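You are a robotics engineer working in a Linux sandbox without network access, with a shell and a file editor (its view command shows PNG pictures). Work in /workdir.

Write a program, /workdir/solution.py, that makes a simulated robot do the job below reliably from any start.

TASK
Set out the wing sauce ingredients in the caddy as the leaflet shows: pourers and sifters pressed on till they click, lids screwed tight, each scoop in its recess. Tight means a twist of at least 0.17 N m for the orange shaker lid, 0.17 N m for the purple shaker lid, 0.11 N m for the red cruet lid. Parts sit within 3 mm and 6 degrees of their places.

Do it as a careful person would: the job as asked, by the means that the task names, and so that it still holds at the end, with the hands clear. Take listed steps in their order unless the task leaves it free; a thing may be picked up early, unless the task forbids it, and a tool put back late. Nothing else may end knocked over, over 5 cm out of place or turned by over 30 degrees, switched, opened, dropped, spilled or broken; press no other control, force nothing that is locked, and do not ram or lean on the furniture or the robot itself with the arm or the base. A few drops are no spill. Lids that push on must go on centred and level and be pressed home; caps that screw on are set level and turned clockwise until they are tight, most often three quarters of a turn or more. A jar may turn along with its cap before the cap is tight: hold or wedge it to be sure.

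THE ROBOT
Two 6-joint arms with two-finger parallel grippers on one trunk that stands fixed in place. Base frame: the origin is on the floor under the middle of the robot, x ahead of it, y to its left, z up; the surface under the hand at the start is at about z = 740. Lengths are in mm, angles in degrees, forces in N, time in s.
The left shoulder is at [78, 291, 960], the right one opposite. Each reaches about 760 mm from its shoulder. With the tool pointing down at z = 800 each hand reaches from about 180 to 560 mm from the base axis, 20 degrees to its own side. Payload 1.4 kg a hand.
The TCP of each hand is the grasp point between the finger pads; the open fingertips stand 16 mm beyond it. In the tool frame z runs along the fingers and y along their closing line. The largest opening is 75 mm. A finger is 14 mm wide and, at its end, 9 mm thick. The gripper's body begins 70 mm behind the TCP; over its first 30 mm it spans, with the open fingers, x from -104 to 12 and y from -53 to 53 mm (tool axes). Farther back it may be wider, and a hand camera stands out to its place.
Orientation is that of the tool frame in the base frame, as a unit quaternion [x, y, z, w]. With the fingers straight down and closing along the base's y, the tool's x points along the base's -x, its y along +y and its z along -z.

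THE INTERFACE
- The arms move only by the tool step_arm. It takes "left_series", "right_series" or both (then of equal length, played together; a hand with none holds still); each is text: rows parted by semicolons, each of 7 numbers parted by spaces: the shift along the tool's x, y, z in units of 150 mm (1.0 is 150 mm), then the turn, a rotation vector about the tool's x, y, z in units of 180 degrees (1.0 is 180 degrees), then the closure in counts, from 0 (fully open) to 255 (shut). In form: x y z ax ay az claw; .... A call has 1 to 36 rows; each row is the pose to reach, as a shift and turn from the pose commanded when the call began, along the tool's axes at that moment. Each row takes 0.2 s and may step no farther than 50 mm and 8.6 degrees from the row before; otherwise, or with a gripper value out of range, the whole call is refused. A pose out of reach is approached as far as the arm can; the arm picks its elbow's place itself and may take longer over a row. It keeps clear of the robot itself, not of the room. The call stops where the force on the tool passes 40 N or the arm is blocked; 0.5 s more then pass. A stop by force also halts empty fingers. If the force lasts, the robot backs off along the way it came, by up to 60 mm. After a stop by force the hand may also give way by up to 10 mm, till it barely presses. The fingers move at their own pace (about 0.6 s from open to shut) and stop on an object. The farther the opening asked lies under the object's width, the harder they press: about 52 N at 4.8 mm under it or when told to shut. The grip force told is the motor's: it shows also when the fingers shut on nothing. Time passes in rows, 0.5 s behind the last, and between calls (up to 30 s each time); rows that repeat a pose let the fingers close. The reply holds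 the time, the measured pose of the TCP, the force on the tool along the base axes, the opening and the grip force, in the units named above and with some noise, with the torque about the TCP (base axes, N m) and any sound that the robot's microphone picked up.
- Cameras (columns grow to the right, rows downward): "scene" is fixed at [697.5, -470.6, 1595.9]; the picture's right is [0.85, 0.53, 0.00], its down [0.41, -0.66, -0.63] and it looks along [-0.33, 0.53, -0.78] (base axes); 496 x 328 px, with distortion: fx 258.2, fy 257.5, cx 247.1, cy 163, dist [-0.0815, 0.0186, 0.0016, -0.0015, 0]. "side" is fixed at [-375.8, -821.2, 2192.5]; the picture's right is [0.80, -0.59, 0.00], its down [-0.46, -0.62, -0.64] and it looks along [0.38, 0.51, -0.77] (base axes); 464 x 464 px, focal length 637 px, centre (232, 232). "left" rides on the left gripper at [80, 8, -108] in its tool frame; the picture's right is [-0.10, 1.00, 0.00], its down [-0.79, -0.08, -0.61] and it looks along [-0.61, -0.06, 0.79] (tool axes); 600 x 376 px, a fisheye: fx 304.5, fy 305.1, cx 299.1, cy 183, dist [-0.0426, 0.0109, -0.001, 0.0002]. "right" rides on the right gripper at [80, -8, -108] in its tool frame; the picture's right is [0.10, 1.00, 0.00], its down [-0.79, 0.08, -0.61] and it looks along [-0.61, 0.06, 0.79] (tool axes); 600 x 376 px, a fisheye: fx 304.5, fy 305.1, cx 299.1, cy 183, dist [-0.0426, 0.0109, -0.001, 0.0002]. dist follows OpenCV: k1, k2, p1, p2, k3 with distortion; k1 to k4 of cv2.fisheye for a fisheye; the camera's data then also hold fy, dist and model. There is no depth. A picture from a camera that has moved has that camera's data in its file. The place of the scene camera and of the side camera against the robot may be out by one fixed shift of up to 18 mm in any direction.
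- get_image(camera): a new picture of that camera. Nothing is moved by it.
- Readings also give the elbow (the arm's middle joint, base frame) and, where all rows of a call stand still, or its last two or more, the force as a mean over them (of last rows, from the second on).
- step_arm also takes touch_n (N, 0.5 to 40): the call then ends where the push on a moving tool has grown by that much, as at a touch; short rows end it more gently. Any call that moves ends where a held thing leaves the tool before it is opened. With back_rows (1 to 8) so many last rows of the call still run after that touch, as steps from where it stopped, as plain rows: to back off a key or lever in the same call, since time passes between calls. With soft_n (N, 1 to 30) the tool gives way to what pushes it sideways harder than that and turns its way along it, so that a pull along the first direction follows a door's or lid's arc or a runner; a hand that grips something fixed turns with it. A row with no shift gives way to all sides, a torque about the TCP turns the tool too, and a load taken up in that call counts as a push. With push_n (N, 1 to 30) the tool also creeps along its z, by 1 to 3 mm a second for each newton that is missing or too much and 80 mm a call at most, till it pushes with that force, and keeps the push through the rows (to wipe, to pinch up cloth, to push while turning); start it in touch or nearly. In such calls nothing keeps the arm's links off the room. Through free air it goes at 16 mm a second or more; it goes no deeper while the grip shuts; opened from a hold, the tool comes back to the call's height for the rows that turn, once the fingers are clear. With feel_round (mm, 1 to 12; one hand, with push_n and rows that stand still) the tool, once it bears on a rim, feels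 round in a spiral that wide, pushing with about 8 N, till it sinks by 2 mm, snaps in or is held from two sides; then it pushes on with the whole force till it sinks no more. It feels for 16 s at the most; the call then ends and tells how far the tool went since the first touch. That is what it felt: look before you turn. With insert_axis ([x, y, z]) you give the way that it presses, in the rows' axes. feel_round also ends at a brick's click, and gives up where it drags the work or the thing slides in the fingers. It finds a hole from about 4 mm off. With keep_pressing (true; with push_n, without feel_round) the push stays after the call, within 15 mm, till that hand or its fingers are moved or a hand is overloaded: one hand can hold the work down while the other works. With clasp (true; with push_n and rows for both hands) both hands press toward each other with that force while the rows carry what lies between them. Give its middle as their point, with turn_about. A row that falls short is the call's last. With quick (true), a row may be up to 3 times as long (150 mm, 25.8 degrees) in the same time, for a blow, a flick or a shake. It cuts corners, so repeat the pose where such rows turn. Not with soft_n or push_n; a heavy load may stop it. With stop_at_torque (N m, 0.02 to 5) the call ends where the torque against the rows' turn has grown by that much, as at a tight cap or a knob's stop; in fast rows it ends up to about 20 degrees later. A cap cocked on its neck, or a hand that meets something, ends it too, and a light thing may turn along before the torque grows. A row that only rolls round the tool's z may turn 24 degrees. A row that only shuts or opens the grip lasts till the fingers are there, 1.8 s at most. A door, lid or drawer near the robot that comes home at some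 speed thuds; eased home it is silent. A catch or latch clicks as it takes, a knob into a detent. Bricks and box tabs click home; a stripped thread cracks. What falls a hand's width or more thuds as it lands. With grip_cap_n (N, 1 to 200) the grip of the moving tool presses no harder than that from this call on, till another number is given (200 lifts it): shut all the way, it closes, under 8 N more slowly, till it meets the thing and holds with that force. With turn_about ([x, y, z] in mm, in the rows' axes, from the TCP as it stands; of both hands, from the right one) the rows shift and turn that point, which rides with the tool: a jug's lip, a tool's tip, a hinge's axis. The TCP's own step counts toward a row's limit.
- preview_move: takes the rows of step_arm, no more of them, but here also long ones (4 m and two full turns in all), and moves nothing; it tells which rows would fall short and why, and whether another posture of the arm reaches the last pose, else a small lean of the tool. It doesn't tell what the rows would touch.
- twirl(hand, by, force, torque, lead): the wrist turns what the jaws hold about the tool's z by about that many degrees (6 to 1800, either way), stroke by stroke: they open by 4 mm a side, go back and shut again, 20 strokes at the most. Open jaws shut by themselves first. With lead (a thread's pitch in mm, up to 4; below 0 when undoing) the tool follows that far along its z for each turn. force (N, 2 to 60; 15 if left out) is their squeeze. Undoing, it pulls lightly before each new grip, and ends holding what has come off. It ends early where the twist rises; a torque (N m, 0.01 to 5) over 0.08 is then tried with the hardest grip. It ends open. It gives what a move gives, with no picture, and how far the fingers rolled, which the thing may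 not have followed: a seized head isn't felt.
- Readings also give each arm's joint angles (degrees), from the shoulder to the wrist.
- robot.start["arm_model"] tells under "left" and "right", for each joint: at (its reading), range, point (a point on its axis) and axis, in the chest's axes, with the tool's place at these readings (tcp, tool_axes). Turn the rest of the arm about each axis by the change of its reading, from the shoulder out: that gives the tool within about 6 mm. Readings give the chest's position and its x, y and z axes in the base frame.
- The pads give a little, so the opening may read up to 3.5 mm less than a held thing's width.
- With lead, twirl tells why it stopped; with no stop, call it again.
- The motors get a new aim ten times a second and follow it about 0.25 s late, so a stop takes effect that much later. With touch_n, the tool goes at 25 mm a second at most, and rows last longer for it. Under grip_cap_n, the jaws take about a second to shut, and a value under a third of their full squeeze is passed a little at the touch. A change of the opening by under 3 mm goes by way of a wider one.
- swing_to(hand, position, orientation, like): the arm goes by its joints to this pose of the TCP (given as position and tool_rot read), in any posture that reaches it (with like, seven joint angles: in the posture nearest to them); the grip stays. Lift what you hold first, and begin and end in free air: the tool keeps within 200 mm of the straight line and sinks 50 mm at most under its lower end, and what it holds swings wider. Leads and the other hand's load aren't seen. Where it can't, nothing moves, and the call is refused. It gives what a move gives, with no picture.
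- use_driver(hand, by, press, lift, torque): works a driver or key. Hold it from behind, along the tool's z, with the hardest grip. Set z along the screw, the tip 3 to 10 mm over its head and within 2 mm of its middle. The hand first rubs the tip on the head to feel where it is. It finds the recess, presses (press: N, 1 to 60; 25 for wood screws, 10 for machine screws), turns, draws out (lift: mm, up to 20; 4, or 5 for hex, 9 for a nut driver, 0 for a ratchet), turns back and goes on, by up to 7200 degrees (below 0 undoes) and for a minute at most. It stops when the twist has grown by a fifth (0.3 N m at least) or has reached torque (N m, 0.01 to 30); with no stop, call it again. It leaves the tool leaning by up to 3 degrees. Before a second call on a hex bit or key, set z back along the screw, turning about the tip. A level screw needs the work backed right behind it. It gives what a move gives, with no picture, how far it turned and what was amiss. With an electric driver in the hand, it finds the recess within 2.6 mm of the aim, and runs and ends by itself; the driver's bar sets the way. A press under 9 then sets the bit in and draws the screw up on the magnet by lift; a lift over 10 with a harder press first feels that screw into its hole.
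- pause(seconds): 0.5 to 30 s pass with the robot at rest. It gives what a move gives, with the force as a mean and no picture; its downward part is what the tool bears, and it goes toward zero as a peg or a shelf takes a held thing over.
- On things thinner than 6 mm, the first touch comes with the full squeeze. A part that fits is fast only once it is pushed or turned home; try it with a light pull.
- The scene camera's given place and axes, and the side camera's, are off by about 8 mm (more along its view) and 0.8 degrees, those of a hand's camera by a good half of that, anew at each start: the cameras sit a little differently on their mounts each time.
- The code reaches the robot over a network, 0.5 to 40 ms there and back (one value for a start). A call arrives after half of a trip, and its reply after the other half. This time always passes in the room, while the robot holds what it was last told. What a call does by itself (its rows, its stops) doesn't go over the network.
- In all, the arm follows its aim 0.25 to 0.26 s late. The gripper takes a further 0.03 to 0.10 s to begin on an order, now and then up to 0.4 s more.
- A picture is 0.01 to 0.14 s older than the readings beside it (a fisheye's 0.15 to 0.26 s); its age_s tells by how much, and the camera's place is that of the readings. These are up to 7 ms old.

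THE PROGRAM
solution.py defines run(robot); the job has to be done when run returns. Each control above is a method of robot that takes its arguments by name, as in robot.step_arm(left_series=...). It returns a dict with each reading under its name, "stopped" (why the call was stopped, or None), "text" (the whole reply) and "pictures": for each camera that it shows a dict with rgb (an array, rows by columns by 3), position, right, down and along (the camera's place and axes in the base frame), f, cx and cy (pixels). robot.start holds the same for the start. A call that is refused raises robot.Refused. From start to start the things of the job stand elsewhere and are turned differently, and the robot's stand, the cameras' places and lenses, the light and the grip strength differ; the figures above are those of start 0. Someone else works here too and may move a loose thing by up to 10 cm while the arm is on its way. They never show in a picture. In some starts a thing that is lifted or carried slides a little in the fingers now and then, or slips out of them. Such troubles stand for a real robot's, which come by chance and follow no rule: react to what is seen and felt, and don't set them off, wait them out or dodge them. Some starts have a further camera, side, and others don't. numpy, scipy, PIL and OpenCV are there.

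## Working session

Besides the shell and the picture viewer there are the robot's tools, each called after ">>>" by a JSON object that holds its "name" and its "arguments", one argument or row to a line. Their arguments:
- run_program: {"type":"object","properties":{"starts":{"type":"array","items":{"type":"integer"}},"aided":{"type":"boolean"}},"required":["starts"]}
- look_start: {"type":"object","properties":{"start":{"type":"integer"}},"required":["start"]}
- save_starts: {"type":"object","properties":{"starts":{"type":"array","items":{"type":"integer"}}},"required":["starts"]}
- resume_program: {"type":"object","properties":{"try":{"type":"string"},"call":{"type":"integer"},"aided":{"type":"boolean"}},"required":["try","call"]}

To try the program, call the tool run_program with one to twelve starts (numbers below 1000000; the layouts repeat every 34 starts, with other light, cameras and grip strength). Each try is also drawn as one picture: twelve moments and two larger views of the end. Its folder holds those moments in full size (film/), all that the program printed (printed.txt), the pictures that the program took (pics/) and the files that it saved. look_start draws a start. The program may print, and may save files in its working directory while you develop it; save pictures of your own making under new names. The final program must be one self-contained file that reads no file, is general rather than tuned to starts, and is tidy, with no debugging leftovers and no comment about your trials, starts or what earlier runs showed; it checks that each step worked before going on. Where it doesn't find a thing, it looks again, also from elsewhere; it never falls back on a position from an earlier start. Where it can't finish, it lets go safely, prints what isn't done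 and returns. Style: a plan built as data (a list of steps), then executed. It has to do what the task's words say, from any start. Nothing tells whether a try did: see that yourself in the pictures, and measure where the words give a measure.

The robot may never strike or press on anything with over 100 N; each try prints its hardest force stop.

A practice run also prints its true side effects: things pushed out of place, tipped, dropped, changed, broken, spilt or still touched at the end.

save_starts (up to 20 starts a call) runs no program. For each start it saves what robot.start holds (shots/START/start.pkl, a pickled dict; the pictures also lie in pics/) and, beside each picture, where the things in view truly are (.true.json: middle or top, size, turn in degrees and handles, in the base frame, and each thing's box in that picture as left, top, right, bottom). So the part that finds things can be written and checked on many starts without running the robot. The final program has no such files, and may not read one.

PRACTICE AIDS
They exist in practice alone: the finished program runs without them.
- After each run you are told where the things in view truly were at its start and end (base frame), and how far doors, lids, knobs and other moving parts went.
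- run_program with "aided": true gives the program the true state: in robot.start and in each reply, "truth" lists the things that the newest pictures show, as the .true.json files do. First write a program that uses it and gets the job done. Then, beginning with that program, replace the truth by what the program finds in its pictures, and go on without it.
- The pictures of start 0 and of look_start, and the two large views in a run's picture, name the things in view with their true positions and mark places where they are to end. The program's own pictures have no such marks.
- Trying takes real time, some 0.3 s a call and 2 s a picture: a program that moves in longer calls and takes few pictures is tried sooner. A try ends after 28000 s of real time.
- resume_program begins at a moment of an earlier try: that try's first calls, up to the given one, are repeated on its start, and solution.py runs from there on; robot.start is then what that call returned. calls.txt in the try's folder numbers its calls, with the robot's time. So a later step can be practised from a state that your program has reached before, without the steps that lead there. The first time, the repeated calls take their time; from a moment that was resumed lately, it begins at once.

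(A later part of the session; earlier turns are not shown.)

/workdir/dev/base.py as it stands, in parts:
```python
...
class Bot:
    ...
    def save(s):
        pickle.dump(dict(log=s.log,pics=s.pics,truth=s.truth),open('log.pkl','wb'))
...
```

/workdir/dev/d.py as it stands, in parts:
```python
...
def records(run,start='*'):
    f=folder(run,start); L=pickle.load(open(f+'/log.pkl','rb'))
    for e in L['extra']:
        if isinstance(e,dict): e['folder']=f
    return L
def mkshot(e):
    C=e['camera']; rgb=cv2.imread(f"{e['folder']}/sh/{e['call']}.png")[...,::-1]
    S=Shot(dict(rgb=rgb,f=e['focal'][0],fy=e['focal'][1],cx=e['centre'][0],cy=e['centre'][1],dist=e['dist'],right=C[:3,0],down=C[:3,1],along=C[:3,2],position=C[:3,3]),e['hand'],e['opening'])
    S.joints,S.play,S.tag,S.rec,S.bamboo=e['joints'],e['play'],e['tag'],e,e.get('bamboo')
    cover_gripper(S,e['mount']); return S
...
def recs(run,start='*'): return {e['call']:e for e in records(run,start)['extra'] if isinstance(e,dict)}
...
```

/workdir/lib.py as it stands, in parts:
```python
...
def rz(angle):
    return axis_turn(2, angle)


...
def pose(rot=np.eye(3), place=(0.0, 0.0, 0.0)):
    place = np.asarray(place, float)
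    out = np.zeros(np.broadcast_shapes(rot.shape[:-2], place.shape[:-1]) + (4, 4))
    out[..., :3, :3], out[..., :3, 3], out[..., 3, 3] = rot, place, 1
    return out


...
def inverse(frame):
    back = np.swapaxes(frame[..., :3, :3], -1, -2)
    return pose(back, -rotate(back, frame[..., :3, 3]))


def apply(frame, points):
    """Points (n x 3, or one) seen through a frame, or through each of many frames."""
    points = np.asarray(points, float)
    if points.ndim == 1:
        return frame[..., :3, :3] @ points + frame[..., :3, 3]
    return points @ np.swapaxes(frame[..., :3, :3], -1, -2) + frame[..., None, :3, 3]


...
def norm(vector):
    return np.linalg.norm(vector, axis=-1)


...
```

View /workdir/view/a.png

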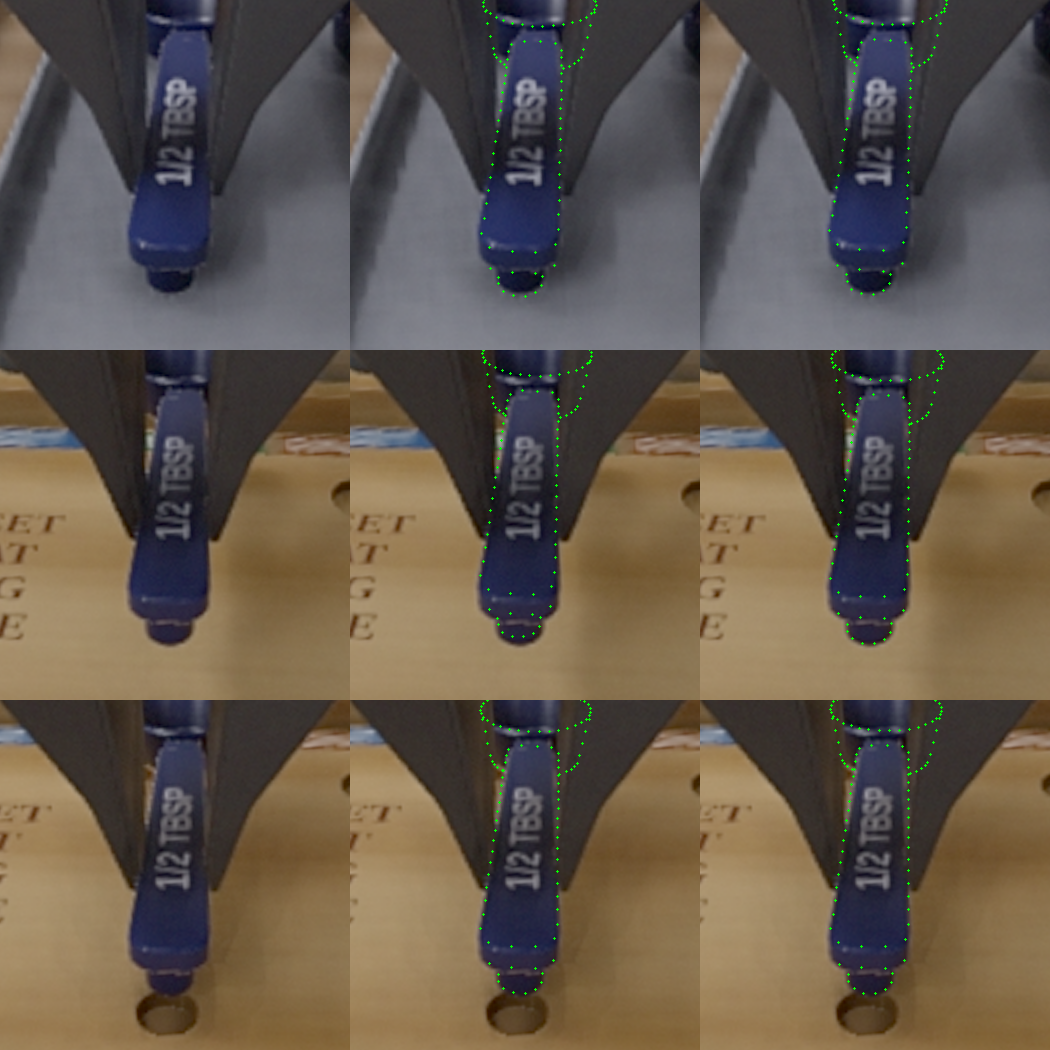

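```bash
cd /workdir; ./py <<'E'
for s in (35,36,37,41,43,45,53,60):
    L=records(32,s); c=L['truth']['bamboo caddy']; TC=pose(rz(c['yaw']),[*c['centre'][:2],740])
    H=[e for e in L['extra'] if isinstance(e,tuple) and e[0]=='held']
    groups=[]
    for e in H:
        if groups and groups[-1][-1][2]==e[2] and e[1]-groups[-1][-1][1]<5: groups[-1].append(e)
        else: groups.append([e])
    print('==',s)
    for g in groups:
        if g[0][5] is None: continue
        rows=[]
        for e in g[:4]:
            t=e[5]; P=apply(inverse(e[3])@e[7]@inverse(TC),t['centre'])
            rows.append((e[1],P,t['tilt'],e[6]))
        if len(rows)<3: continue
        d=rows[2][1]-rows[0][1]
        if s in(35,37) or norm(d)>3.5: print(g[0][1],g[0][2][:12],'d',(rows[1][1]-rows[0][1]).round(1),d.round(1),'tilt',[r[2] for r in rows],'open',[r[3] for r in rows])
E
```

```text
== 35
86 ginger shake d [ 1.8 -0.4  1.4] [-0.2 -0.9  0.2] tilt [1, 0, 1, 1] open [33.5, 33.5, 33.5, 33.5]
146 ginger shake d [15.1 -4.5  6.6] [-3.6  2.8 -2. ] tilt [0, 3, 0, 1] open [33.9, 33.9, 33.9, 33.9]
546 vinegar crue d [1.8 0.6 0.6] [-3.7 -0.4 -2.8] tilt [0, 2, 1, 1] open [24.1, 24.1, 24.1, 24.1]
588 maple cruet d [-0.1  1.6  1. ] [-3.   1.6  1.5] tilt [0, 3, 1, 1] open [21.8, 21.8, 21.8, 21.8]
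630 soy cruet d [-0.4  2.3 -0.3] [-0.9  1.4 -0.8] tilt [0, 1, 0, 1] open [18.0, 18.0, 18.0, 18.0]
681 blue pourer d [-1.3  0.5  0.7] [-1.2  0.5  1.4] tilt [1, 0, 0, 1] open [24.1, 24.1, 24.1, 24.1]
710 blue pourer d [-1.8  0.2  0.2] [-2.1  1.6  0.3] tilt [1, 0, 1, 1] open [24.6, 24.6, 24.6, 24.6]
775 yellow sifte d [-0.3 -0.2  0.1] [-1.2  1.3  0.2] tilt [0, 1, 1, 1] open [33.3, 33.3, 33.3, 33.3]
932 orange shake d [ 1.7 -0.6  0.4] [ 0.5 -1.  -0.2] tilt [0, 0, 0, 1] open [40.3, 40.3, 40.3, 40.3]
1053 half tablesp d [ 3.  -1.1 -0.2] [ 3.9 -0.1  0.4] tilt [0, 1, 1, 1] open [12.5, 12.4, 12.4, 12.4]
1110 half tablesp d [-0.8 -0.5  0. ] [-0.2  0.2  0.6] tilt [0, 1, 1, 2] open [11.0, 11.0, 11.0, 11.0]
1144 half teaspoo d [-3.4  0.6  1. ] [-3.6  0.1  0.5] tilt [1, 0, 1, 1] open [11.0, 10.9, 10.9, 10.9]
1175 half teaspoo d [1.2 0.5 0.3] [ 0.  -0.4 -1.2] tilt [0, 1, 1, 2] open [12.7, 12.6, 12.6, 12.6]
1209 teaspoon sco d [-0.4 -0.9  0.3] [ 0.1 -0.5 -0.3] tilt [0, 1, 2, 2] open [11.6, 11.6, 11.6, 11.6]
1245 tablespoon s d [ 0.3 -1.  -0.2] [ 0.3 -0.6  0.3] tilt [0, 1, 1, 1] open [11.5, 11.5, 11.5, 11.5]
== 36
449 orange shake d [0.1 3.7 4.4] [0.5 3.4 5. ] tilt [0, 1, 1, 1] open [40.4, 40.3, 40.3, 40.3]
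923 tablespoon s d [-3.4 -3.6 -0.4] [-3.6 -3.2 -0.5] tilt [0, 0, 1, 1] open [10.9, 10.9, 10.9, 10.9]
== 37
82 half tablesp d [-2.3  0.5 -0.5] [ 0.6  0.1 -1.6] tilt [0, 2, 2, 2] open [30.5, 30.5, 30.5, 30.5]
108 half tablesp d [ 0.1 -0.2 -0.3] [ 0.1  0.8 -0.9] tilt [1, 1, 1, 2] open [11.2, 11.2, 11.2, 11.2]
144 half teaspoo d [-1.  -0.1 -0.7] [-1.4  0.6 -0.5] tilt [0, 2, 3, 3] open [10.7, 10.7, 10.7, 10.7]
169 half teaspoo d [-1.1 -1.1  0.5] [-1.1  0.2  0.4] tilt [10, 10, 1, 1] open [10.9, 10.9, 10.9, 10.9]
198 teaspoon sco d [-0.6  0.2  0.3] [-1.3  0.6 -0.2] tilt [0, 4, 4, 4] open [10.9, 10.9, 10.9, 10.9]
223 teaspoon sco d [-1.3  0.2  0.5] [-1.8  0.2  0.6] tilt [1, 1, 0, 0] open [11.1, 11.1, 11.1, 11.1]
257 tablespoon s d [ 0.2  0.  -0.2] [-0.2 -0.3 -0.1] tilt [0, 1, 1, 1] open [38.5, 38.5, 38.5, 38.5]
301 tablespoon s d [ 0.8 -2.5  1.2] [-2.  -3.6  0.7] tilt [0, 1, 1, 2] open [37.8, 37.6, 37.6, 37.6]
326 tablespoon s d [ 0.  -0.4  0.3] [-1.1  2.1 -0.1] tilt [0, 0, 1, 1] open [11.7, 11.7, 11.7, 11.7]
359 ginger shake d [0.2 0.3 0.9] [-0.4 -0.2  0.1] tilt [0, 1, 0, 0] open [34.0, 34.0, 34.0, 34.0]
417 garlic shake d [-0.6  1.6 -0.6] [-1.3  1.6 -0.6] tilt [1, 0, 0, 0] open [42.1, 42.1, 42.1, 42.1]
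452 soy cruet d [-0.1  1.8  0.4] [0.1 1.1 0.6] tilt [1, 0, 0, 0] open [17.9, 17.9, 17.9, 17.9]
489 vinegar crue d [-0.2 -0.2 -0.8] [ 0.4  0.1 -0.3] tilt [0, 1, 1, 1] open [23.8, 23.8, 23.8, 23.8]
526 maple cruet d [0.2 0.1 0.6] [ 0.3 -0.5 -0.4] tilt [1, 0, 0, 0] open [21.9, 21.9, 21.9, 21.9]
561 blue pourer d [-0.7 -1.4 -0.8] [-0.6 -1.3 -1.4] tilt [0, 0, 1, 0] open [24.3, 24.3, 24.3, 24.3]
596 beige pourer d [-0.3  0.  -0.8] [-0.7 -0.6 -0.9] tilt [0, 0, 0, 0] open [29.6, 29.6, 29.6, 29.6]
634 yellow sifte d [-1.3  2.6 -0.9] [-0.4 -0.7 -1.2] tilt [0, 1, 1, 0] open [32.7, 32.7, 32.7, 32.7]
671 white sifter d [ 0.6 -0.6  0.5] [-0.5 -0.2 -0. ] tilt [0, 1, 1, 2] open [41.6, 41.6, 41.6, 41.6]
818 purple shake d [-0.3  0.9  0.1] [-0.4 -0.2  0. ] tilt [0, 1, 1, 1] open [49.4, 48.2, 48.2, 48.2]
941 orange shake d [-0.5 -0.1 -0.8] [-0.5  0.9 -0.6] tilt [1, 1, 1, 1] open [41.3, 40.9, 40.8, 40.8]
== 41
794 half teaspoo d [-2.  -2.3 -0.7] [-2.5 -2.  -1.6] tilt [1, 3, 3, 3] open [21.6, 21.6, 21.6, 21.6]
909 teaspoon sco d [-3.6 -1.   0.8] [-3.7 -0.6  1.4] tilt [1, 2, 2, 3] open [26.3, 26.3, 26.3, 26.3]
== 43
86 vinegar crue d [-0.6  4.4 -3.8] [-1.3  5.1 -3.5] tilt [0, 1, 0, 0] open [23.9, 23.9, 23.9, 23.9]
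158 soy cruet d [ 4.   3.6 -1.8] [ 2.   3.1 -0.9] tilt [0, 0, 0, 0] open [17.8, 17.8, 17.8, 17.8]
378 beige pourer d [-1.1  3.1  1. ] [-1.7  3.2  1.1] tilt [0, 0, 0, 1] open [30.4, 30.4, 30.4, 30.4]
986 half tablesp d [ -41.1 -190.9   27.5] [ -47.3 -191.9   -4. ] tilt [0, 0, 0, 0] open [12.3, 12.3, 12.3, 12.3]
1013 half tablesp d [ 90.1 112.9 -30.2] [ 80.6 114.  -52.8] tilt [0, 0, 0, 0] open [12.7, 12.7, 12.7, 12.6]
== 45
130 ginger shake d [-3.3 -1.3 -1.9] [-4.1 -0.5 -1.6] tilt [0, 0, 0, 0] open [33.6, 33.6, 33.6, 33.6]
267 maple cruet d [ 1.5 -2.1  4.6] [ 1.8 -0.6  4.5] tilt [1, 1, 1, 0] open [21.8, 22.1, 22.1, 22.1]
305 blue pourer d [ 2.6 -6.5  0.6] [ 2.7 -5.  -0.7] tilt [0, 1, 0, 0] open [24.1, 24.1, 24.1, 24.1]
733 red cruet li d [ 1.  -3.2 -2.6] [ -8.3  -4.6 -26.5] tilt [0, 0, 0, 0] open [29.0, 29.0, 29.0, 29.0]
835 orange shake d [ 0.7 -3.7 -2. ] [ 0.8 -2.8 -2. ] tilt [0, 1, 1, 1] open [41.7, 41.7, 41.7, 41.7]
1069 half teaspoo d [ 2.3 -1.5 -1.6] [ 2.5 -2.2 -2. ] tilt [0, 1, 1, 1] open [11.7, 11.7, 11.7, 11.7]
== 53
145 garlic shake d [-3.5  2.6  1.6] [-4.3  1.2  1.2] tilt [0, 0, 1, 1] open [42.0, 42.0, 42.0, 42.0]
180 vinegar crue d [-3.9 -1.7  0.9] [-4.4 -2.2  1.4] tilt [1, 0, 0, 0] open [23.7, 23.7, 23.7, 23.7]
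303 maple cruet d [-1.1  0.2  0.3] [-4.1  0.2  3.1] tilt [1, 1, 1, 1] open [21.7, 21.7, 21.7, 21.7]
342 blue pourer d [ 2.6 -7.  -2. ] [ 1.9 -5.4 -1.4] tilt [1, 0, 1, 0] open [24.2, 24.2, 24.2, 24.1]
416 beige pourer d [ 2.1 -4.2 -4.7] [ 0.3 -2.7 -4.3] tilt [0, 0, 0, 1] open [30.5, 30.5, 30.5, 30.5]
482 yellow sifte d [-1.4 -4.5 -2.1] [-0.5 -6.4 -1.5] tilt [0, 1, 1, 1] open [33.7, 33.3, 33.3, 33.3]
765 purple shake d [-3.1 -0.4  1.5] [-4.2  0.3  2.7] tilt [1, 2, 0, 0] open [47.8, 47.8, 47.8, 47.8]
955 orange shake d [ 0.1 -4.2 -2.1] [ 0.4 -3.4 -2.2] tilt [1, 1, 1, 1] open [41.2, 41.2, 41.2, 41.2]
1159 half teaspoo d [ 2.  -1.  -2.9] [ 3.4 -0.4 -3.3] tilt [0, 0, 0, 1] open [12.3, 12.3, 12.3, 12.3]
1191 teaspoon sco d [-4.6 -0.5  1.3] [-4.1  0.6  1.2] tilt [0, 2, 2, 2] open [11.0, 11.0, 11.0, 11.0]
== 60
115 garlic shake d [-1.1  1.8 -0.1] [-1.8  2.9 -1.2] tilt [0, 1, 1, 0] open [42.0, 42.0, 42.0, 42.0]
352 beige pourer d [-3.2  1.2  0.1] [-3.   2.  -0.8] tilt [0, 1, 1, 1] open [30.1, 30.1, 30.1, 30.1]
```

```bash
cd /workdir; cat > f.sh <<'E'
#!/bin/bash
# f.sh run start lines
sed -n "$3p" /workdir/runs/$(printf %03d $1)_start$2/dev.txt | grep -v '^CK' | sed -e "s/heard '' stop None//; s/  */ /g; s/\[ /[/g; s/\. / /g; s/\.\]/]/g; s/; the commanded pose is now the measured one//" | cut -c1-${4:-170}; echo
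E
chmod +x f.sh; ./f.sh 32 60 360,376; ./f.sh 32 37 150,156; ./f.sh 32 37 240,247;  ./f.sh 32 41 66,73; ./f.sh 32 53 96,145; ./f.sh 32 60 104,118
```

```text
800 STEP screw_on red cruet lid True 115 calls cpu 8
800 take orange right
800 !! MOVED orange [69 21 0] to [792.0, -310.0, 750.0] yaw 50.0 48.0 tilt 0 0
803 caddy --
803 see orange NO sup 0.40 seen 1.00 ch [0 0 0 0 0 0] lean 0.0 err [19.7 -65.9 0 ]
orange shaker lid: it is not where it was
orange shaker lid: no hand can bring it there
orange shaker lid: no hand can bring it there
orange shaker lid: no hand can bring it there
orange shaker lid: no hand can bring it there
817 STOP stopped in row 27 (right hand): the arm was blocked (hand on something outside) F [-3 1 0.7] [527 -406 756 -45 -2]
orange shaker lid: no hand can bring it there
orange shaker lid: no hand can bring it there
820 STEP screw_on orange shaker lid False 20 calls cpu 103
820 take hTB right

323 closed off [-0.8 -0.1 0.2] opening 11.7 / 13.0 F [-0.1 0.1 0.8]
325 see TB ok sup 0.65 seen 0.64 ch [-0.6 0.3 0.2 0.1 -0.2 -0.5] lean 1.1 err [2.1 1.3 0.1]
326 taken stance [419 419 802 42 20] open 11.7 in hand [55.1 -0.8 6 ] F [-0 -0.1 -0.7] true [314.4 147.5 37.5] yaw 64 tilt 0
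326 approach off [187.1 150.4 25.4 -0.1 1.1 63.5] push -0.7 [42 20] true [314.4 147.5 37.5] yaw 64 tilt 0
tablespoon scoop: there is no free way
330 caddy sup 0.86 seen 0.24 surprise 1.1 d [-0.4 0.3 0.4 -0 0 -0.1]
330 see TB ok sup 0.60 seen 0.64 ch [0.2 0.2 0.1 0.1 -0.1 -0.2] lean 1.1 err [0.1 0.2 -0.2]

486 closed off [0.4 0.5 -0.9] opening 23.8 / 24.7 F [0.4 -0.2 1.2]
488 see vinegar ok sup 0.72 seen 0.79 ch [0.2 -0.3 -0.1 -0 -0.3 -0 ] lean 0.5 err [0.7 -0.8 -0.3]
489 taken stance [596 411 896 -2 27] open 23.8 in hand [49.2 -0.3 108.5] F [0.2 -0.2 -2.5] true [364.6 -53.7 36 ] yaw -151 tilt 0
489 approach off [-212.4 395.3 27.5 0.6 -0.7 48.5] push 0.0 [-2 27] true [364.6 -53.7 36 ] yaw -151 tilt 0
vinegar cruet: there is no free way
493 caddy sup 0.92 seen 0.13 surprise 1.3 d [1.2 0.3 -0.6 0.1 -0.1 0 ]
493 see vinegar ok sup 0.73 seen 0.79 ch [-0.2 -0 0.1 0 -0.1 -0 ] lean 0.4 err [0.2 0.2 0.7]
496 caddy sup 0.87 seen 0.14 surprise 0.8 d [-0.4 0.2 0.1 -0 0 -0 ]

183 closed off [0 0 -1.2] opening 33.6 / 34.9 F [-0.1 0.1 0.5]
185 see ginger ok sup 0.62 seen 0.87 ch [-0.2 -0.2 0.2 -0 -0.2 -0.6] lean 0.3 err [0.5 0.3 0.4]
186 taken stance [513 373 868 26 10] open 33.6 in hand [14.5 -0.3 88.4] F [0.4 0.1 -1.7] true [-252 127 37] yaw 13 tilt 0
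186 approach off [-248.7 52.7 28.1 0.3 -0.5 102.3] push -0.2 [26 10] true [-252 127 37] yaw 13 tilt 0
ginger shaker: there is no free way
190 caddy sup 0.89 seen 0.38 surprise 1.1 d [-0.2 -0.4 -0.5 -0.1 0.1 -0.1]
190 see ginger ok sup 0.66 seen 0.87 ch [-0 0.1 0.1 0 -0 0.2] lean 0.1 err [0.2 -0.5 -0.3]
193 caddy sup 0.84 seen 0.43 surprise 0.9 d [0.1 0.2 0.1 0 -0 -0 ]

236 take maple left
239 caddy --
239 see maple ok sup 0.85 seen 0.79 ch [-0.7 -0.2 -0.7 -0.1 -0 -0.6] lean 0.1 err [0.1 -1.1 -0.7]
243 see maple ok sup 0.79 seen 0.88 ch [0.1 0 -0 -0 -0 0.1] lean 0.1 err [-0.1 -1 -0.7]
247 closed off [-0.8 0 0.3] opening 22.1 / 22.9 F [-0.5 0.2 0.2]
249 see maple ok sup 0.81 seen 0.73 ch [-0.1 0.1 0 -0.1 -0 -0.2] lean 0.3 err [0.1 -0.8 -0.8]
250 taken stance [604 422 907 8 37] open 22.1 in hand [71.3 0 105.6] F [-0.4 -0.5 -3.4] true [-310 111.6 40 ] yaw 151 tilt 0
250 approach off [37.7 440.5 30 -0.4 -0.7 61.2] push 0.4 [8 37] true [-310 111.6 40 ] yaw 151 tilt 0
maple cruet: there is no free way
251 approach off [39.4 440.9 67.8 -0.5 -0.9 61.1] push 0.1 [8 38] true [-310 113.6 78 ] yaw 151 tilt 0
maple cruet: there is no free way
255 caddy --
255 see maple ok sup 0.77 seen 0.72 ch [0 0.1 0.1 -0 -0 -0 ] lean 0.5 err [-0.5 -0.3 -0.1]
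258 caddy --
258 see maple ok sup 0.78 seen 0.72 ch [-0.1 -0 0.1 -0 -0 -0 ] lean 0.2 err [0.1 -0.9 0.3]
258 approach off [-0.8 -0.6 12.3 -0.2 0.1 -0.1] push 0.5 [8 37] true [-310 109.6 16 ] yaw 151 tilt 0
262 descend off [2.1 -2.7 -0 -0.5 -0.3 -0.1] push 3.6 true [-310 112.6 4 ] yaw 151 tilt 0
264 let_go off [-0.9 0.8 -2.5 0.1 0.2 -0.1] push -0.1 true [-310 111.6 4 ] yaw 151 tilt 0
265 take maple left
268 caddy sup 0.77 seen 0.63 surprise 1.1 d [-0.5 0.7 -0.3 0 0 0.1]
268 see maple ok sup 0.79 seen 0.71 ch [-0.1 0.1 -0.3 -0 -0 0.2] lean 0.0 err [-0.3 -1.8 -0.3]
272 see maple ok sup 0.68 seen 0.87 ch [-0.3 0.1 0.1 -0.1 -0 0.3] lean 0.1 err [-0.1 -2.1 -0.2]
274 closed off [0.3 0.4 -1.8] opening 22.1 / 22.9 F [-0.4 -0.2 0.1]
276 see maple ok sup 0.67 seen 0.71 ch [-0.3 -0.2 0.1 -0.2 -0 0.3] lean 0.3 err [0.1 -1.4 0.1]
277 taken stance [606 427 905 -43 41] open 22.1 in hand [77 -0.2 98.3] F [0.2 -0.1 -3.2] true [-311 113.6 39 ] yaw 151 tilt 0
277 approach off [440.3 -39.8 30 -0.7 -0.3 -28.2] push 0.5 [-43 41] true [-311 113.6 39 ] yaw 151 tilt 0
maple cruet: there is no free way
278 approach off [440.3 -40.9 69.3 -1.1 -0.4 -28.1] push 0.4 [-42 42] true [-310 114.6 79 ] yaw 151 tilt 1
maple cruet: there is no free way
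282 caddy sup 0.75 seen 0.62 surprise 2.3 d [-0.6 0.4 -0.7 -0 0 0.1]
282 see maple ok sup 0.73 seen 0.72 ch [-0 -0.2 0 -0.1 0 0 ] lean 0.6 err [-0.3 0.3 -0.4]
285 caddy sup 0.77 seen 0.62 surprise 1.6 d [-0.1 0.1 -0.2 -0 -0 0.1]
285 see maple ok sup 0.71 seen 0.71 ch [-0 -0.1 -0 -0 0 0 ] lean 0.4 err [0.8 -0.8 -0.2]
285 approach off [-2.4 2 7.8 0.1 0.4 -0.1] push 1.0 [-43 40] true [-309.9 107.6 12 ] yaw 150 tilt 1
288 descend off [1.5 -2.1 -0.6 -0.5 -0.3 -0 ] push 5.2 true [-309 112.6 4 ] yaw 151 tilt 0
290 let_go off [1.2 -1.3 -1.2 -0.2 -0.1 0.1] push 0.5 true [-309 112.6 4 ] yaw 150 tilt 0
291 take maple left
294 caddy --
294 see maple ok sup 0.84 seen 0.69 ch [-1.2 0.8 -0.9 -0 0 0.3] lean 0.0 err [-1.6 -2.1 -0.9]
298 see maple ok sup 0.73 seen 0.86 ch [-0.1 -0.1 0.3 -0 0 -0 ] lean 0.1 err [-1.5 -2 -0.6]
300 closed off [-0.5 0.3 -2.4] opening 21.7 / 22.9 F [-0.9 -0.2 0.2]
302 see maple ok sup 0.74 seen 0.70 ch [0 -0.1 0.1 -0 -0 0.1] lean 0.1 err [-1 -1.5 -0.4]
303 taken stance [604 426 905 -22 42] open 21.7 in hand [76.3 -0.2 98.2] F [-0.7 -0.2 -3.6] true [-310 114.6 40 ] yaw 151 tilt 1
303 approach off [39.8 440.6 30.8 -0.3 -0.8 61.8] push 0.1 [-22 42] true [-310 114.6 40 ] yaw 151 tilt 1
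maple cruet: there is no free way
308 caddy --
308 see maple ok sup 0.70 seen 0.69 ch [0.3 0.2 0 -0 -0 0 ] lean 1.0 err [0.4 3 1.2]
311 caddy --
311 see maple ok sup 0.66 seen 0.69 ch [-0.2 0.1 0.1 0 -0 0 ] lean 0.9 err [-0.9 2 1 ]
316 approach off [-0.1 -0.2 27.8 -0 -0.1 -0 ] push 0.7 [-40 41] true [129.7 73.3 38 ] yaw 89 tilt 0

243 take blue right
247 caddy --
247 see blue ok sup 0.80 seen 1.00 ch [-0.2 4.8 -1.6 -0 -0 0 ] lean 0.0 err [-1.4 3 -1.1]
247 see white NO sup 0.00 seen 0.00 ch [0 0 0 0 0 0] lean 0.0 err [2.4 0.9 -1.6]
251 see blue ok sup 0.74 seen 1.00 ch [0.3 -0 -0.4 0 -0 -0 ] lean 0.0 err [-1.4 3.3 -1.5]
257 closed off [1 0.4 1.9] opening 24.2 / 25.3 F [-1.8 -0.8 0.3]
259 see blue ok sup 0.74 seen 0.78 ch [-0 -0 0.4 -0 -0 0 ] lean 0.0 err [-1.8 3.3 -1.8]
260 taken stance [687 -68 796 -0 45] open 24.2 in hand [10.6 0 18.1] F [0 -0.2 -0.1] true [143.5 197.5 38.5] yaw -108 tilt 0
260 approach off [229.1 -157.4 17.3 -0 0.1 -19.9] push -0.1 [-0 45] true [143.5 197.5 38.5] yaw -108 tilt 0
blue pourer: there is no free way
blue pourer: the hold does not suit the seat
265 caddy --
265 see blue ok sup 0.74 seen 0.78 ch [0.1 -0 0.1 0 -0 0 ] lean 0.8 err [-3 3.3 -2.2]
268 caddy --
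268 see blue ok sup 0.73 seen 0.78 ch [-0.1 -0 -0.1 0 -0 -0 ] lean 0.7 err [-3.7 2.4 -1.4]
```

```bash
cd /workdir; ./f.sh 32 43 64,112 150; ./f.sh 32 43 300,345 200
```

```text
185 see garlic ok sup 0.64 seen 1.00 ch [-0.1 -0.2 -0.4 0.1 0 -0 ] lean 0.1 err [-0.3 -0.1 -0.7]
187 closed off [0 0.1 0.7] opening 41.6 / 42.7 F [-0.3 -0.1 1.2]
189 see garlic ok sup 0.61 seen 0.90 ch [0.3 -0.1 -0.2 0.1 0.3 -0.5] lean 0.3 err [-0.2 0.6 -1 ]
190 taken stance [340 467 877 1 10] open 41.4 in hand [15.3 -0 96.7] F [0 0.2 -2.2] true [-68.6 256.6 40 ] yaw 28 tilt 1
193 caddy sup 0.90 seen 0.35 surprise 0.6 d [-0.6 -0 -0.2 0 0.1 -0 ]
193 see garlic ok sup 0.59 seen 0.88 ch [-0.3 0.2 0.4 0.1 -0 -0.6] lean 0.4 err [0.7 0.4 -0.7]
196 caddy sup 0.90 seen 0.35 surprise 1.1 d [-0.2 -0.3 0.1 -0 -0 -0.1]
196 see garlic ok sup 0.59 seen 0.88 ch [-0.2 0.1 0.3 0 -0 -0.2] lean 0.4 err [0.3 0.4 -0.6]
200 approach off [0.3 0.2 28.4 0 -0 0 ] push -0.4 [-3 10] true [63.1 73.8 39 ] yaw -7 tilt 1
203 descend off [-0.2 0 20.6 0 -0.1 -0 ] push 3.2 true [63.1 73.8 31 ] yaw -7 tilt 1
203 STIR (5, 2.0)
205 descend off [-0.1 0.7 20.4 0.1 -0.2 0 ] push 2.0 true [62.1 73.9 31 ] yaw -7 tilt 1
205 STIR (8, 2.0)
207 descend off [0 1.1 20.4 0.3 -0.1 0.2] push 2.6 true [62.1 73.9 31 ] yaw -7 tilt 0
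garlic shaker: it does not go in
211 caddy sup 0.74 seen 0.29 surprise 1.2 d [0.3 -0.1 -0.4 0 -0 0 ]
211 see garlic ok sup 0.54 seen 0.88 ch [0.1 0 0 0 0 0 ] lean 0.6 err [-1 0.8 -1.1]
214 caddy sup 0.77 seen 0.35 surprise 1.3 d [0.3 0.5 -0.3 0 -0 0 ]
214 see garlic ok sup 0.54 seen 0.88 ch [0 -0.1 -0 0 0 -0 ] lean 0.1 err [-0.4 0.1 -1 ]
217 approach off [0.3 -0.4 28.1 -0.1 -0 -0.1] push -0.1 [87 10] true [64.1 73.7 39 ] yaw 83 tilt 1
220 descend off [-0.1 0.4 20.5 0.1 -0 -0 ] push 3.0 true [63.1 73.8 32 ] yaw 83 tilt 1
220 STIR (5, 2.0)
222 descend off [1.1 0.8 19.6 0 -0.2 0.1] push 3.0 true [63.1 73.8 31 ] yaw 83 tilt 1
222 STIR (8, 2.0)
224 descend off [0 0.8 19.9 0.2 0 -0.1] push 1.8 true [63.1 73.8 31 ] yaw 83 tilt 0
garlic shaker: it does not go in
228 caddy sup 0.77 seen 0.34 surprise 0.5 d [0.6 0.4 0.3 0 -0.1 0.1]
228 see garlic ok sup 0.59 seen 0.89 ch [-0 0 -0.2 -0 0 -0 ] lean 0.2 err [-0.4 0.9 -0.2]
231 caddy sup 0.82 seen 0.31 surprise 1.1 d [0.1 0.4 -0.2 0 0 0 ]
231 see garlic ok sup 0.61 seen 0.89 ch [-0 -0 -0.1 0 0 -0 ] lean 0.2 err [-0.2 0.2 -0.5]
231 approach off [-0 0.2 11.5 0.1 0.2 -0.1] push 0.3 [3 10] true [-69.6 256.7 16 ] yaw 29 tilt 1
235 descend off [0.9 -0.3 -0.8 -0.1 -0 -0 ] push 5.8 true [-68.6 256.6 4 ] yaw 29 tilt 1
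237 let_go off [0.8 -0.4 -1.1 -0 -0.2 -0 ] push 0.2 true [-68.6 256.6 4 ] yaw 29 tilt 0
238 take garlic left
241 caddy sup 0.92 seen 0.08 surprise 0.8 d [-0.2 -0.9 0.4 -0.1 -0 -0.1]
241 see garlic ok sup 0.63 seen 1.00 ch [0.3 0 -0.6 0 0 -5.4] lean 0.0 err [0.1 0.4 -0.6]
241 !! MOVED garlic [64 26 0] to [398.0, 493.0, 791.0] yaw 35.0 37.0 tilt 0 0
245 see garlic NO sup 0.07 seen 1.00 ch [0 0 0 0 0 0] lean 0.0 err [-66.2 -18.7 -0.6]
245 closed off [0.4 0.6 5.3] opening 58.7 / 42.7 F [-0.2 -0 0.2]
garlic shaker: it is no longer under the hand
255 take garlic left
258 caddy sup 0.77 seen 0.54 surprise 1.0 d [0.2 0.2 -0 0 -0 -0 ]
258 see garlic ok sup 0.67 seen 1.00 ch [-0.4 0.5 1.1 0 -0.1 -0.3] lean 0.1 err [-0.8 0.1 1.1]
258 see maple NO sup 0.00 seen 0.00 ch [0 0 0 0 0 0] lean 0.0 err [-0.9 3.1 1.1]
262 see garlic ok sup 0.69 seen 1.00 ch [-0.2 -0.6 1 0.1 -0.1 -0.1] lean 0.1 err [-0.7 -0.5 2.2]
267 closed off [-0.1 0.2 -0.8] opening 41.8 / 42.7 F [-0.1 -0.1 1 ]
269 see garlic ok sup 0.72 seen 0.88 ch [-0.2 0.1 -0.2 -0.1 -0 -0.2] lean 0.2 err [-0.2 0.5 1.9]
270 taken stance [404 494 876 -42 10] open 41.8 in hand [15.3 0.1 95.1] F [-0.2 0.2 -2.6] true [-2.2 275.7 38 ] yaw 31 tilt 0
273 caddy sup 0.86 seen 0.40 surprise 0.9 d [-0.6 -0.2 -0.1 -0 0.1 -0 ]

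622 take red left
625 caddy --
625 see red ok sup 0.92 seen 0.91 ch [1.4 -1.6 -1.5 -0 0 0 ] lean 0.0 
631 see red ok sup 0.87 seen 1.00 ch [0.4 -0.1 0.1 -0 0 0 ] lean 0.0 
635 closed off [-0.3 -0 0.1] opening 31.7 / 30.2 F [-0.2 0.4 0.8]
637 see red ok sup 0.87 seen 0.70 ch [1 -0.8 0.7 -0 0 0 ] lean 0.1 
637 !! MOVED hTB [1 6 14] to [338.0, -17.0, 766.0] yaw -90.0 -91.0 tilt 0 4
637 !! MOVED hts [-2 2 9] to [303.0, -242.0, 762.0] yaw -41.0 -33.0 tilt 7 21
637 !! MOVED TB [-1 3 9] to [414.0, -132.0, 763.0] yaw -91.0 -92.0 tilt 0 4
638 taken stance [271 -150 785 -25 18] open 31.3 in hand [3.5 1 20.9] F [0.2 -0.8 -3.7] no truth
638 !! MOVED hTB [18 51 -14] to [356.0, 34.0, 752.0] yaw -91.0 -87.0 tilt 4 0
638 !! MOVED hts [20 36 -8] to [323.0, -206.0, 754.0] yaw -33.0 -61.0 tilt 21 76
638 !! MOVED TB [26 58 -9] to [440.0, -74.0, 754.0] yaw -92.0 -89.0 tilt 4 0
638 !! MOVED purple [2 43 0] to [544.0, 94.0, 750.0] yaw 88.0 90.0 tilt 0 0
641 caddy sup 0.85 seen 0.17 surprise 0.6 d [0.4 -0.1 0.2 -0 -0.1 0 ]
641 see red ok sup 0.77 seen 0.61 ch [-0.2 1 -0.7 3.5 0 -0 ] lean 3.3 
641 see maple ok sup 0.73 seen 0.86 ch [-0.2 -0.4 -0 0 -0 -0.1] lean 0.0 err [0.5 0.4 -0 ]
644 caddy sup 0.81 seen 0.18 surprise 0.4 d [-0.1 0 -0.1 0 0 -0 ]
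644 see red ok sup 0.70 seen 0.63 ch [-0.2 -0 -0 0 -0 -0 ] lean 0.2 
644 see maple ok sup 0.81 seen 0.73 ch [0.1 0 0.1 0 0 0 ] lean 0.0 err [0.7 0.4 0 ]
646 approach off [0.4 -0.2 16.3 -0.1 0.2 0 ] push 0.2 [1 24] no truth
647 descend off [0.3 -0.6 15.8 -0.2 -0.3 0 ] push 3.1 no truth
647 STIR (5, 2.0)
649 descend off [0.6 -1.2 15.8 -0.8 -0.1 0.2] push 3.3 no truth
649 STIR (8, 2.0)
651 descend off [0.4 -1.5 15.6 -0.7 0.1 0.2] push 3.5 no truth
red cruet lid: it does not go in
655 caddy sup 0.81 seen 0.27 surprise 0.8 d [0.5 0.1 0.1 0 -0.1 0 ]
655 see red ok sup 0.71 seen 0.63 ch [-0.1 -0.1 -0.1 -0 -0 0 ] lean 0.6 
655 see maple ok sup 0.74 seen 0.87 ch [-0.3 -0.7 0 0 -0 0.1] lean 0.0 err [0.4 0.1 0 ]
658 caddy sup 0.77 seen 0.26 surprise 0.9 d [-0.1 0.3 -0.3 0 0 0 ]
658 see red ok sup 0.70 seen 0.63 ch [-0.1 -0.1 -0 -0 -0 0 ] lean 0.2 
658 see maple ok sup 0.72 seen 0.74 ch [0 -0.2 0.1 0 -0 0 ] lean 0.1 err [0.4 -0.1 0.1]
660 approach off [0.4 -0.2 15.7 0.1 0.1 0.1] push 0.7 [-50 23] no truth
661 descend off [0.4 -0 15.6 -0.2 -0.2 0.1] push 2.5 no truth
661 STIR (5, 2.0)
663 descend off [1 0.5 15.3 0.1 -0.4 -0.1] push 3.0 no truth
663 STIR (8, 2.0)
665 descend off [1.5 0.2 15 -0.1 -0.6 0.1] push 3.1 no truth
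red cruet lid: it does not go in
669 caddy --
669 see red ok sup 0.90 seen 0.61 ch [-0.3 -3.1 -1.8 -5.6 0 0 ] lean 5.4 
672 caddy --
672 see red ok sup 0.92 seen 0.61 ch [-0.3 -0.2 -0.3 -0.2 0 0 ] lean 0.5 
672 approach off [-0.9 -0.2 10.2 -0.5 -0 -0 ] push 0.1 [-20 18] no truth
```

```bash
cd /workdir; head -1 runs/032_start43/dev.txt; ./py <<'E'
R=recs(32,43); ims=[]
for c in (625,631,637,641):
    S=mkshot(R[c]); ims.append(gam(S.rgb))
save(ims,2)
E
```

```text
69 survey [438. 219.   6.] trays 2 leaf True soy:2 vinegar:4 maple:2 ginger:1 garlic:2 blue:2 beige:2 yellow:2 white:2 red:? orange:3 purple:2 hts:5 ts:5 hTB:3 TB:7 cpu 110
```

View /workdir/view/a.png

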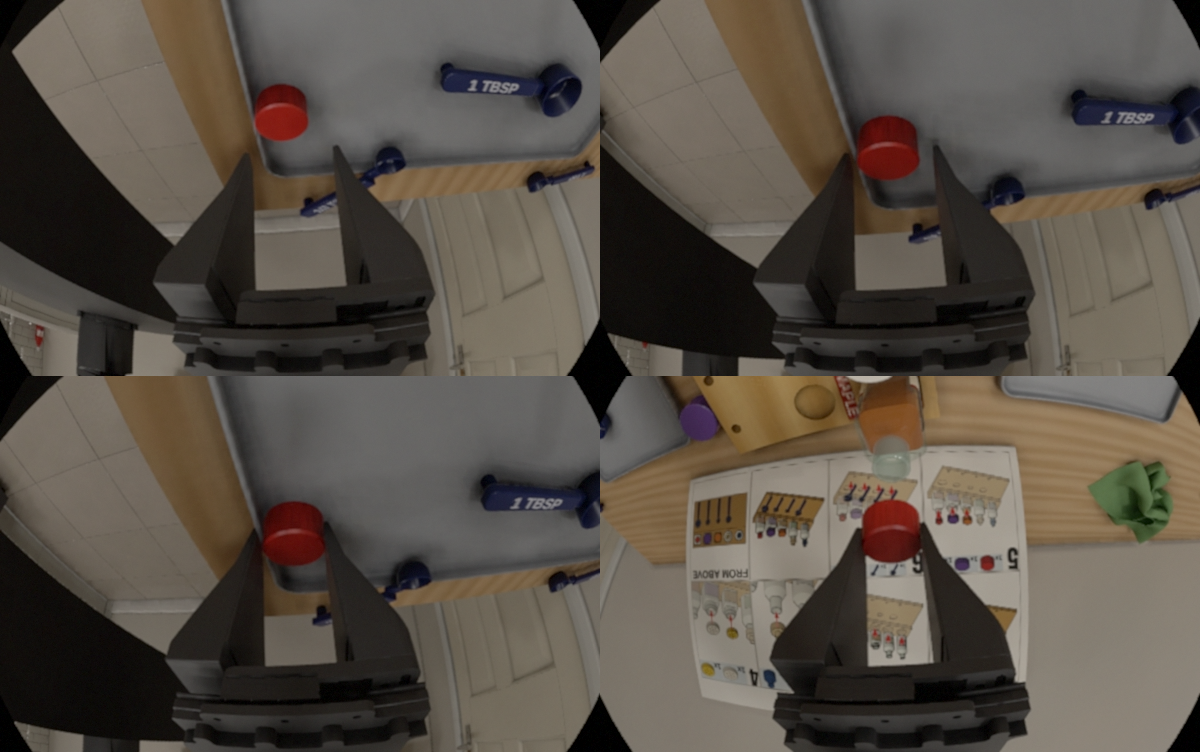

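```bash
cd /workdir; ./f.sh 32 53 308,385 165;  ./f.sh 32 60 268,300 165
```

```text
661 take purple right
665 caddy --
665 see purple ok sup 0.85 seen 1.00 ch [2.6 -0 0.8 0.1 -0.1 0 ] lean 0.1 err [-1.7 3.5 0.8]
665 see orange NO sup 0.00 seen 0.00 ch [0 0 0 0 0 0] lean 0.0 err [-2.4 6.2 0.8]
671 see purple ok sup 0.66 seen 0.86 ch [-0.9 -0.9 1.1 -0.1 0.1 0 ] lean 0.0 err [-0.8 2.6 1.9]
676 closed off [1.9 0.9 4.1] opening 61.2 / 50.4 F [-0.4 0 -0.2]
purple shaker lid: a finger stands on something
677 take purple right
681 caddy --
681 see purple ok sup 0.82 seen 1.00 ch [3.4 2.4 1.6 0.1 -0.1 0 ] lean 0.2 err [-4.2 6.9 1.6]
681 see orange NO sup 0.00 seen 0.00 ch [0 0 0 0 0 0] lean 0.0 err [-3.7 6.6 1.6]
685 caddy --
685 see purple ok sup 0.84 seen 1.00 ch [-2 -0.5 0.6 0 -0.1 0 ] lean 0.1 err [-3.6 4.9 0.6]
689 see purple ok sup 0.82 seen 1.00 ch [0.4 -0.6 -0.8 0.1 -0.2 -0 ] lean 0.4 err [-3 5.3 -0.2]
692 closed off [0.7 -0.2 -4.6] opening 50.0 / 50.4 F [-1 -0.7 0.8]
694 see purple ok sup 0.85 seen 0.64 ch [-4.3 -1.3 1.5 -0.2 0.5 0 ] lean 0.3 err [-0.8 0.6 1.4]
695 taken stance [667 -37 777 -4 44] open 50.0 in hand [9.8 0.2 11.7] F [0 0 -0.5] true [149.9 176.6 19 ] yaw -127 tilt 1
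698 caddy sup 0.83 seen 0.36 surprise 0.5 d [-0 0.3 0.1 0 0 -0 ]
698 see purple ok sup 0.83 seen 0.63 ch [-0.6 -0.4 -0 -0 -0 0 ] lean 0.5 err [2.3 -0.4 1.7]
698 see white ok sup 0.76 seen 0.62 ch [-0.1 0.7 0.2 0 0 0 ] lean 0.0 err [-1.4 1 0.5]
701 caddy sup 0.82 seen 0.40 surprise 0.4 d [-0.1 0.1 0.1 0 0 0 ]
701 see purple ok sup 0.74 seen 0.45 ch [0.1 -0.1 0.1 0 -0 0 ] lean 0.1 err [3.1 0.5 2 ]
701 see white ok sup 0.79 seen 0.51 ch [-0.1 -0 0.1 -0 -0 -0 ] lean 0.0 err [-1.4 0.9 0.5]
706 approach off [0.6 0.1 15.9 -0 -0.2 0.1] push 0.7 [35 45] true [59.7 76.1 107 ] yaw -74 tilt 1
707 descend off [2 -0.6 15.6 -0.2 -0.5 -0 ] push 2.0 true [58.7 77 108 ] yaw -74 tilt 1
707 STIR (5, 2.0)
709 descend off [1.2 -0.2 15.7 -0.1 -0.5 -0.2] push 1.2 true [58.7 76 108 ] yaw -74 tilt 1
709 STIR (8, 2.0)
711 descend off [-0.4 -0.3 15.8 -0 -0 -0 ] push 1.5 true [61.7 76.1 107 ] yaw -74 tilt 0
purple shaker lid: it does not go in
715 caddy sup 0.90 seen 0.09 surprise 0.5 d [0.4 0 -0.3 -0 -0 -0 ]
715 see purple ok sup 0.81 seen 0.64 ch [-0.3 -0.3 -0 -0 0 0 ] lean 0.2 err [0.4 -2.3 1.4]
715 see white ok sup 0.77 seen 1.00 ch [0.4 -0.1 0.1 0 -0 -0 ] lean 0.0 err [-0.5 1.1 0.4]
718 caddy sup 0.84 seen 0.16 surprise 1.5 d [-0.6 -0.8 0.1 -0 0 0.1]
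718 see purple ok sup 0.74 seen 0.63 ch [-0 -0.1 0.1 -0 0 0 ] lean 0.1 err [0.5 -2.8 1.5]
718 see white ok sup 0.64 seen 0.81 ch [0 -0.1 0.1 -0 -0 -0 ] lean 0.0 err [-0.4 1.1 0.5]
720 approach off [-0.4 0.1 16.4 0.1 -0.1 0.1] push -0.0 [-30 45] true [62.6 78.1 109 ] yaw -139 tilt 1
722 descend off [1.2 1.5 15.2 0.4 -0.5 -0.1] push 0.9 true [61.6 80.1 108 ] yaw -139 tilt 1
722 STIR (5, 2.0)
724 descend off [1.1 0.9 15.3 0.3 -0.4 -0.1] push 1.5 true [62.6 80.1 108 ] yaw -139 tilt 1
724 STIR (8, 2.0)
726 descend off [1.2 0.4 15.1 0.1 -0.6 -0.3] push 0.6 true [64.6 80.1 108 ] yaw -139 tilt 1
purple shaker lid: it does not go in
731 caddy --
731 see purple ok sup 0.78 seen 0.63 ch [-0.3 0.1 0 -0 0 -0 ] lean 2.5 err [2.5 -5.8 0.2]
734 caddy --
734 see purple ok sup 0.80 seen 0.64 ch [-0.1 -0.2 -0.1 -0 0 -0 ] lean 0.5 err [-1.3 3.7 0.7]
734 approach off [-2.4 -0.8 1.7 -0.1 0.5 -0.1] push 1.2 [6 45] true [145.9 179.6 1 ] yaw -114 tilt 0
735 descend off [2.4 0.6 1.2 0.1 -0.6 0.1] push 5.0 true [142.8 185.5 1 ] yaw -113 tilt 1
737 let_go off [1.4 0.1 0.7 0.3 -0.5 -0.4] push 2.1 true [143.8 183.5 0 ] yaw -113 tilt 0
738 STOP stopped in row 7 (right hand): the force on the tool passed its limit at 40 N (the readings are from after the stop) F [-1.2 -0.4 1.6] [673 -32 786 6 45]
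739 take purple right
743 caddy --
743 see purple ok sup 0.86 seen 1.00 ch [1.6 1 1.2 0 -0.2 0 ] lean 0.2 err [-3 6.2 1.2]
746 caddy --
746 see purple ok sup 0.90 seen 1.00 ch [-2.3 -0.2 0.4 0.1 -0.2 0 ] lean 0.2 err [-2.3 4 0.4]
746 see orange NO sup 0.00 seen 0.00 ch [0 0 0 0 0 0] lean 0.0 err [-4.2 5.4 0.4]
751 caddy --
751 see purple ok sup 0.81 seen 1.00 ch [2.7 0.1 1.4 -0 -0.1 0 ] lean 0.1 err [-2.9 6.7 1.4]
757 see purple ok sup 0.83 seen 1.00 ch [0.1 -0.2 -1.4 0 -0.2 -0 ] lean 0.3 err [-2.7 6.8 0 ]
761 !! MOVED purple [4 0 0] to [668.0, -35.0, 750.0] yaw 156.0 155.0 tilt 0 0
762 closed off [0.2 -0.4 -0.3] opening 47.8 / 50.4 F [-0.8 -0.3 0.2]
764 see purple ok sup 0.85 seen 0.66 ch [-0 -0.1 0.8 0 -0.3 0 ] lean 0.5 err [-1.8 3.4 0.7]
765 taken stance [671 -34 786 -3 44] open 47.8 in hand [9.9 -0.1 18.7] F [1.9 0.8 -0.7] true [147.9 180.6 23 ] yaw -114 tilt 1
765 !! MOVED maple [-6 6 3] to [547.0, -12.0, 817.0] yaw -3.0 -1.0 tilt 0 9
768 caddy sup 0.82 seen 0.39 surprise 0.7 d [0.5 0 -0.6 -0 -0.1 -0 ]
768 see purple ok sup 0.67 seen 0.67 ch [-0.3 0.2 0.7 -0.1 0.2 0 ] lean 1.8 err [1.3 -1.6 1.3]
768 see white NO sup 0.39 seen 0.45 ch [0 0 0 0 0 0] lean 0.0 err [-0.4 -1.3 0.3]
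771 caddy sup 0.81 seen 0.42 surprise 1.1 d [-0.2 0.6 0.4 0.1 0 0 ]
771 see purple NO sup 0.47 seen 0.47 ch [0 0 0 0 0 0] lean 0.0 err [2.6 -1.4 2 ]
771 see white ok sup 0.50 seen 0.27 ch [-0.3 -0.2 -0 0 -0 -0 ] lean 0.0 err [-0.3 -1.7 0.3]
774 approach off [0.1 0.1 17.5 -0 0.1 -0.1] push -0.5 [35 45] true [61.4 76.2 110 ] yaw -63 tilt 0
775 !! MOVED maple [7 -7 -3] to [554.0, -19.0, 814.0] yaw -1.0 -2.0 tilt 9 0
776 descend off [2.6 -1 14.9 -0.3 -0.7 0 ] push 0.9 true [59.3 79.1 107 ] yaw -63 tilt 0
776 STIR (5, 2.0)
778 descend off [0.7 -0 15 0 -0.4 0 ] push 1.5 true [61.3 78.2 107 ] yaw -63 tilt 0
778 STIR (8, 2.0)

511 caddy --
511 see purple ok sup 0.89 seen 1.00 ch [1 2.6 1.3 0 -0.2 0 ] lean 0.2 err [-1.9 1.8 1.3]
515 see purple ok sup 0.82 seen 1.00 ch [0 -1.3 0.1 0.1 -0.2 0 ] lean 0.4 err [-0.6 1.8 1.4]
519 closed off [0.8 0.3 -1 ] opening 48.3 / 50.4 F [-0.2 0 0.5]
521 see purple ok sup 0.72 seen 0.62 ch [0.2 0.2 0.6 -0.1 0.3 0 ] lean 0.1 err [-2.1 1.3 2.5]
522 taken stance [716 -234 796 5 45] open 48.3 in hand [9.9 0.1 17.9] F [2 0.4 -0.7] true [310 227.6 35 ] yaw 82 tilt 0
525 caddy sup 0.84 seen 0.36 surprise 0.6 d [0.1 0.4 0.1 0 0 -0 ]
525 see purple ok sup 0.83 seen 0.68 ch [-4.1 -0.3 0.7 -0.1 0.7 0 ] lean 1.1 err [4.3 -1.3 1.8]
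525 see white ok sup 0.77 seen 0.70 ch [-0.6 0.9 0.3 0 0 -0 ] lean 0.0 err [-1.6 0.3 0.6]
528 caddy sup 0.82 seen 0.37 surprise 0.6 d [-0.3 -0.3 0.3 -0 0 0 ]
528 see purple ok sup 0.77 seen 0.55 ch [-0.2 0.2 0.1 0 -0 -0 ] lean 0.1 err [4.2 -1.1 2.6]
528 see white ok sup 0.80 seen 0.44 ch [-0 -0 -0 0 0 -0] lean 0.0 err [-1.6 0.2 0.6]
530 approach off [0.4 0.4 16.2 -0 0 0.1] push 0.2 heard 'snap' stop None [44 46] true [57.4 77 108 ] yaw 147 tilt 1
531 descend off [1.2 -0.4 15.2 -0.1 -0.2 0.1] push 1.5 true [57.4 78 108 ] yaw 147 tilt 1
531 STIR (5, 2.0)
533 descend off [2 -0.7 15.1 -0.3 -0.5 0.1] push 2.4 true [58.4 80 108 ] yaw 147 tilt 1
533 STIR (8, 2.0)
535 descend off [1.3 -1.1 15.3 -0.2 -0.4 0.1] push 0.5 true [61.4 79.9 108 ] yaw 147 tilt 1
purple shaker lid: it does not go in
539 caddy sup 0.89 seen 0.12 surprise 0.3 d [0.3 -0.1 -0.4 -0 -0 -0 ]
539 see purple ok sup 0.73 seen 0.68 ch [-0 0.1 -0.1 0 0.1 0 ] lean 0.2 err [-0.5 -4.2 2 ]
539 see white ok sup 0.74 seen 1.00 ch [-0.4 0.2 0 0 -0 -0 ] lean 0.0 err [-0.9 -0 0.3]
542 caddy sup 0.90 seen 0.19 surprise 0.3 d [0.1 0 -0.1 -0 -0 -0 ]
542 see purple ok sup 0.75 seen 0.68 ch [-0 -0 -0 0 0.1 0 ] lean 0.1 err [0.5 -4 1.6]
542 see white NO sup 0.40 seen 0.71 ch [0 0 0 0 0 0] lean 0.0 err [-0.9 -0 0.3]
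543 approach off [-0.1 0.2 16.6 0 0 0.2] push 0.4 [-16 46] true [62.4 79.9 109 ] yaw 88 tilt 1
544 descend off [1 0 15.2 0.1 -0.4 -0.3] push 0.7 true [62.4 80.9 108 ] yaw 87 tilt 1
544 STIR (5, 2.0)
546 descend off [2.2 0.7 14.8 0.2 -0.7 -0.2] push 1.1 true [62.4 81.9 108 ] yaw 87 tilt 1
546 STIR (8, 2.0)
548 descend off [2.3 0.3 14.7 0.2 -0.8 -0.2] push 1.5 true [63.5 82.9 108 ] yaw 87 tilt 1
purple shaker lid: it does not go in
552 caddy --
```

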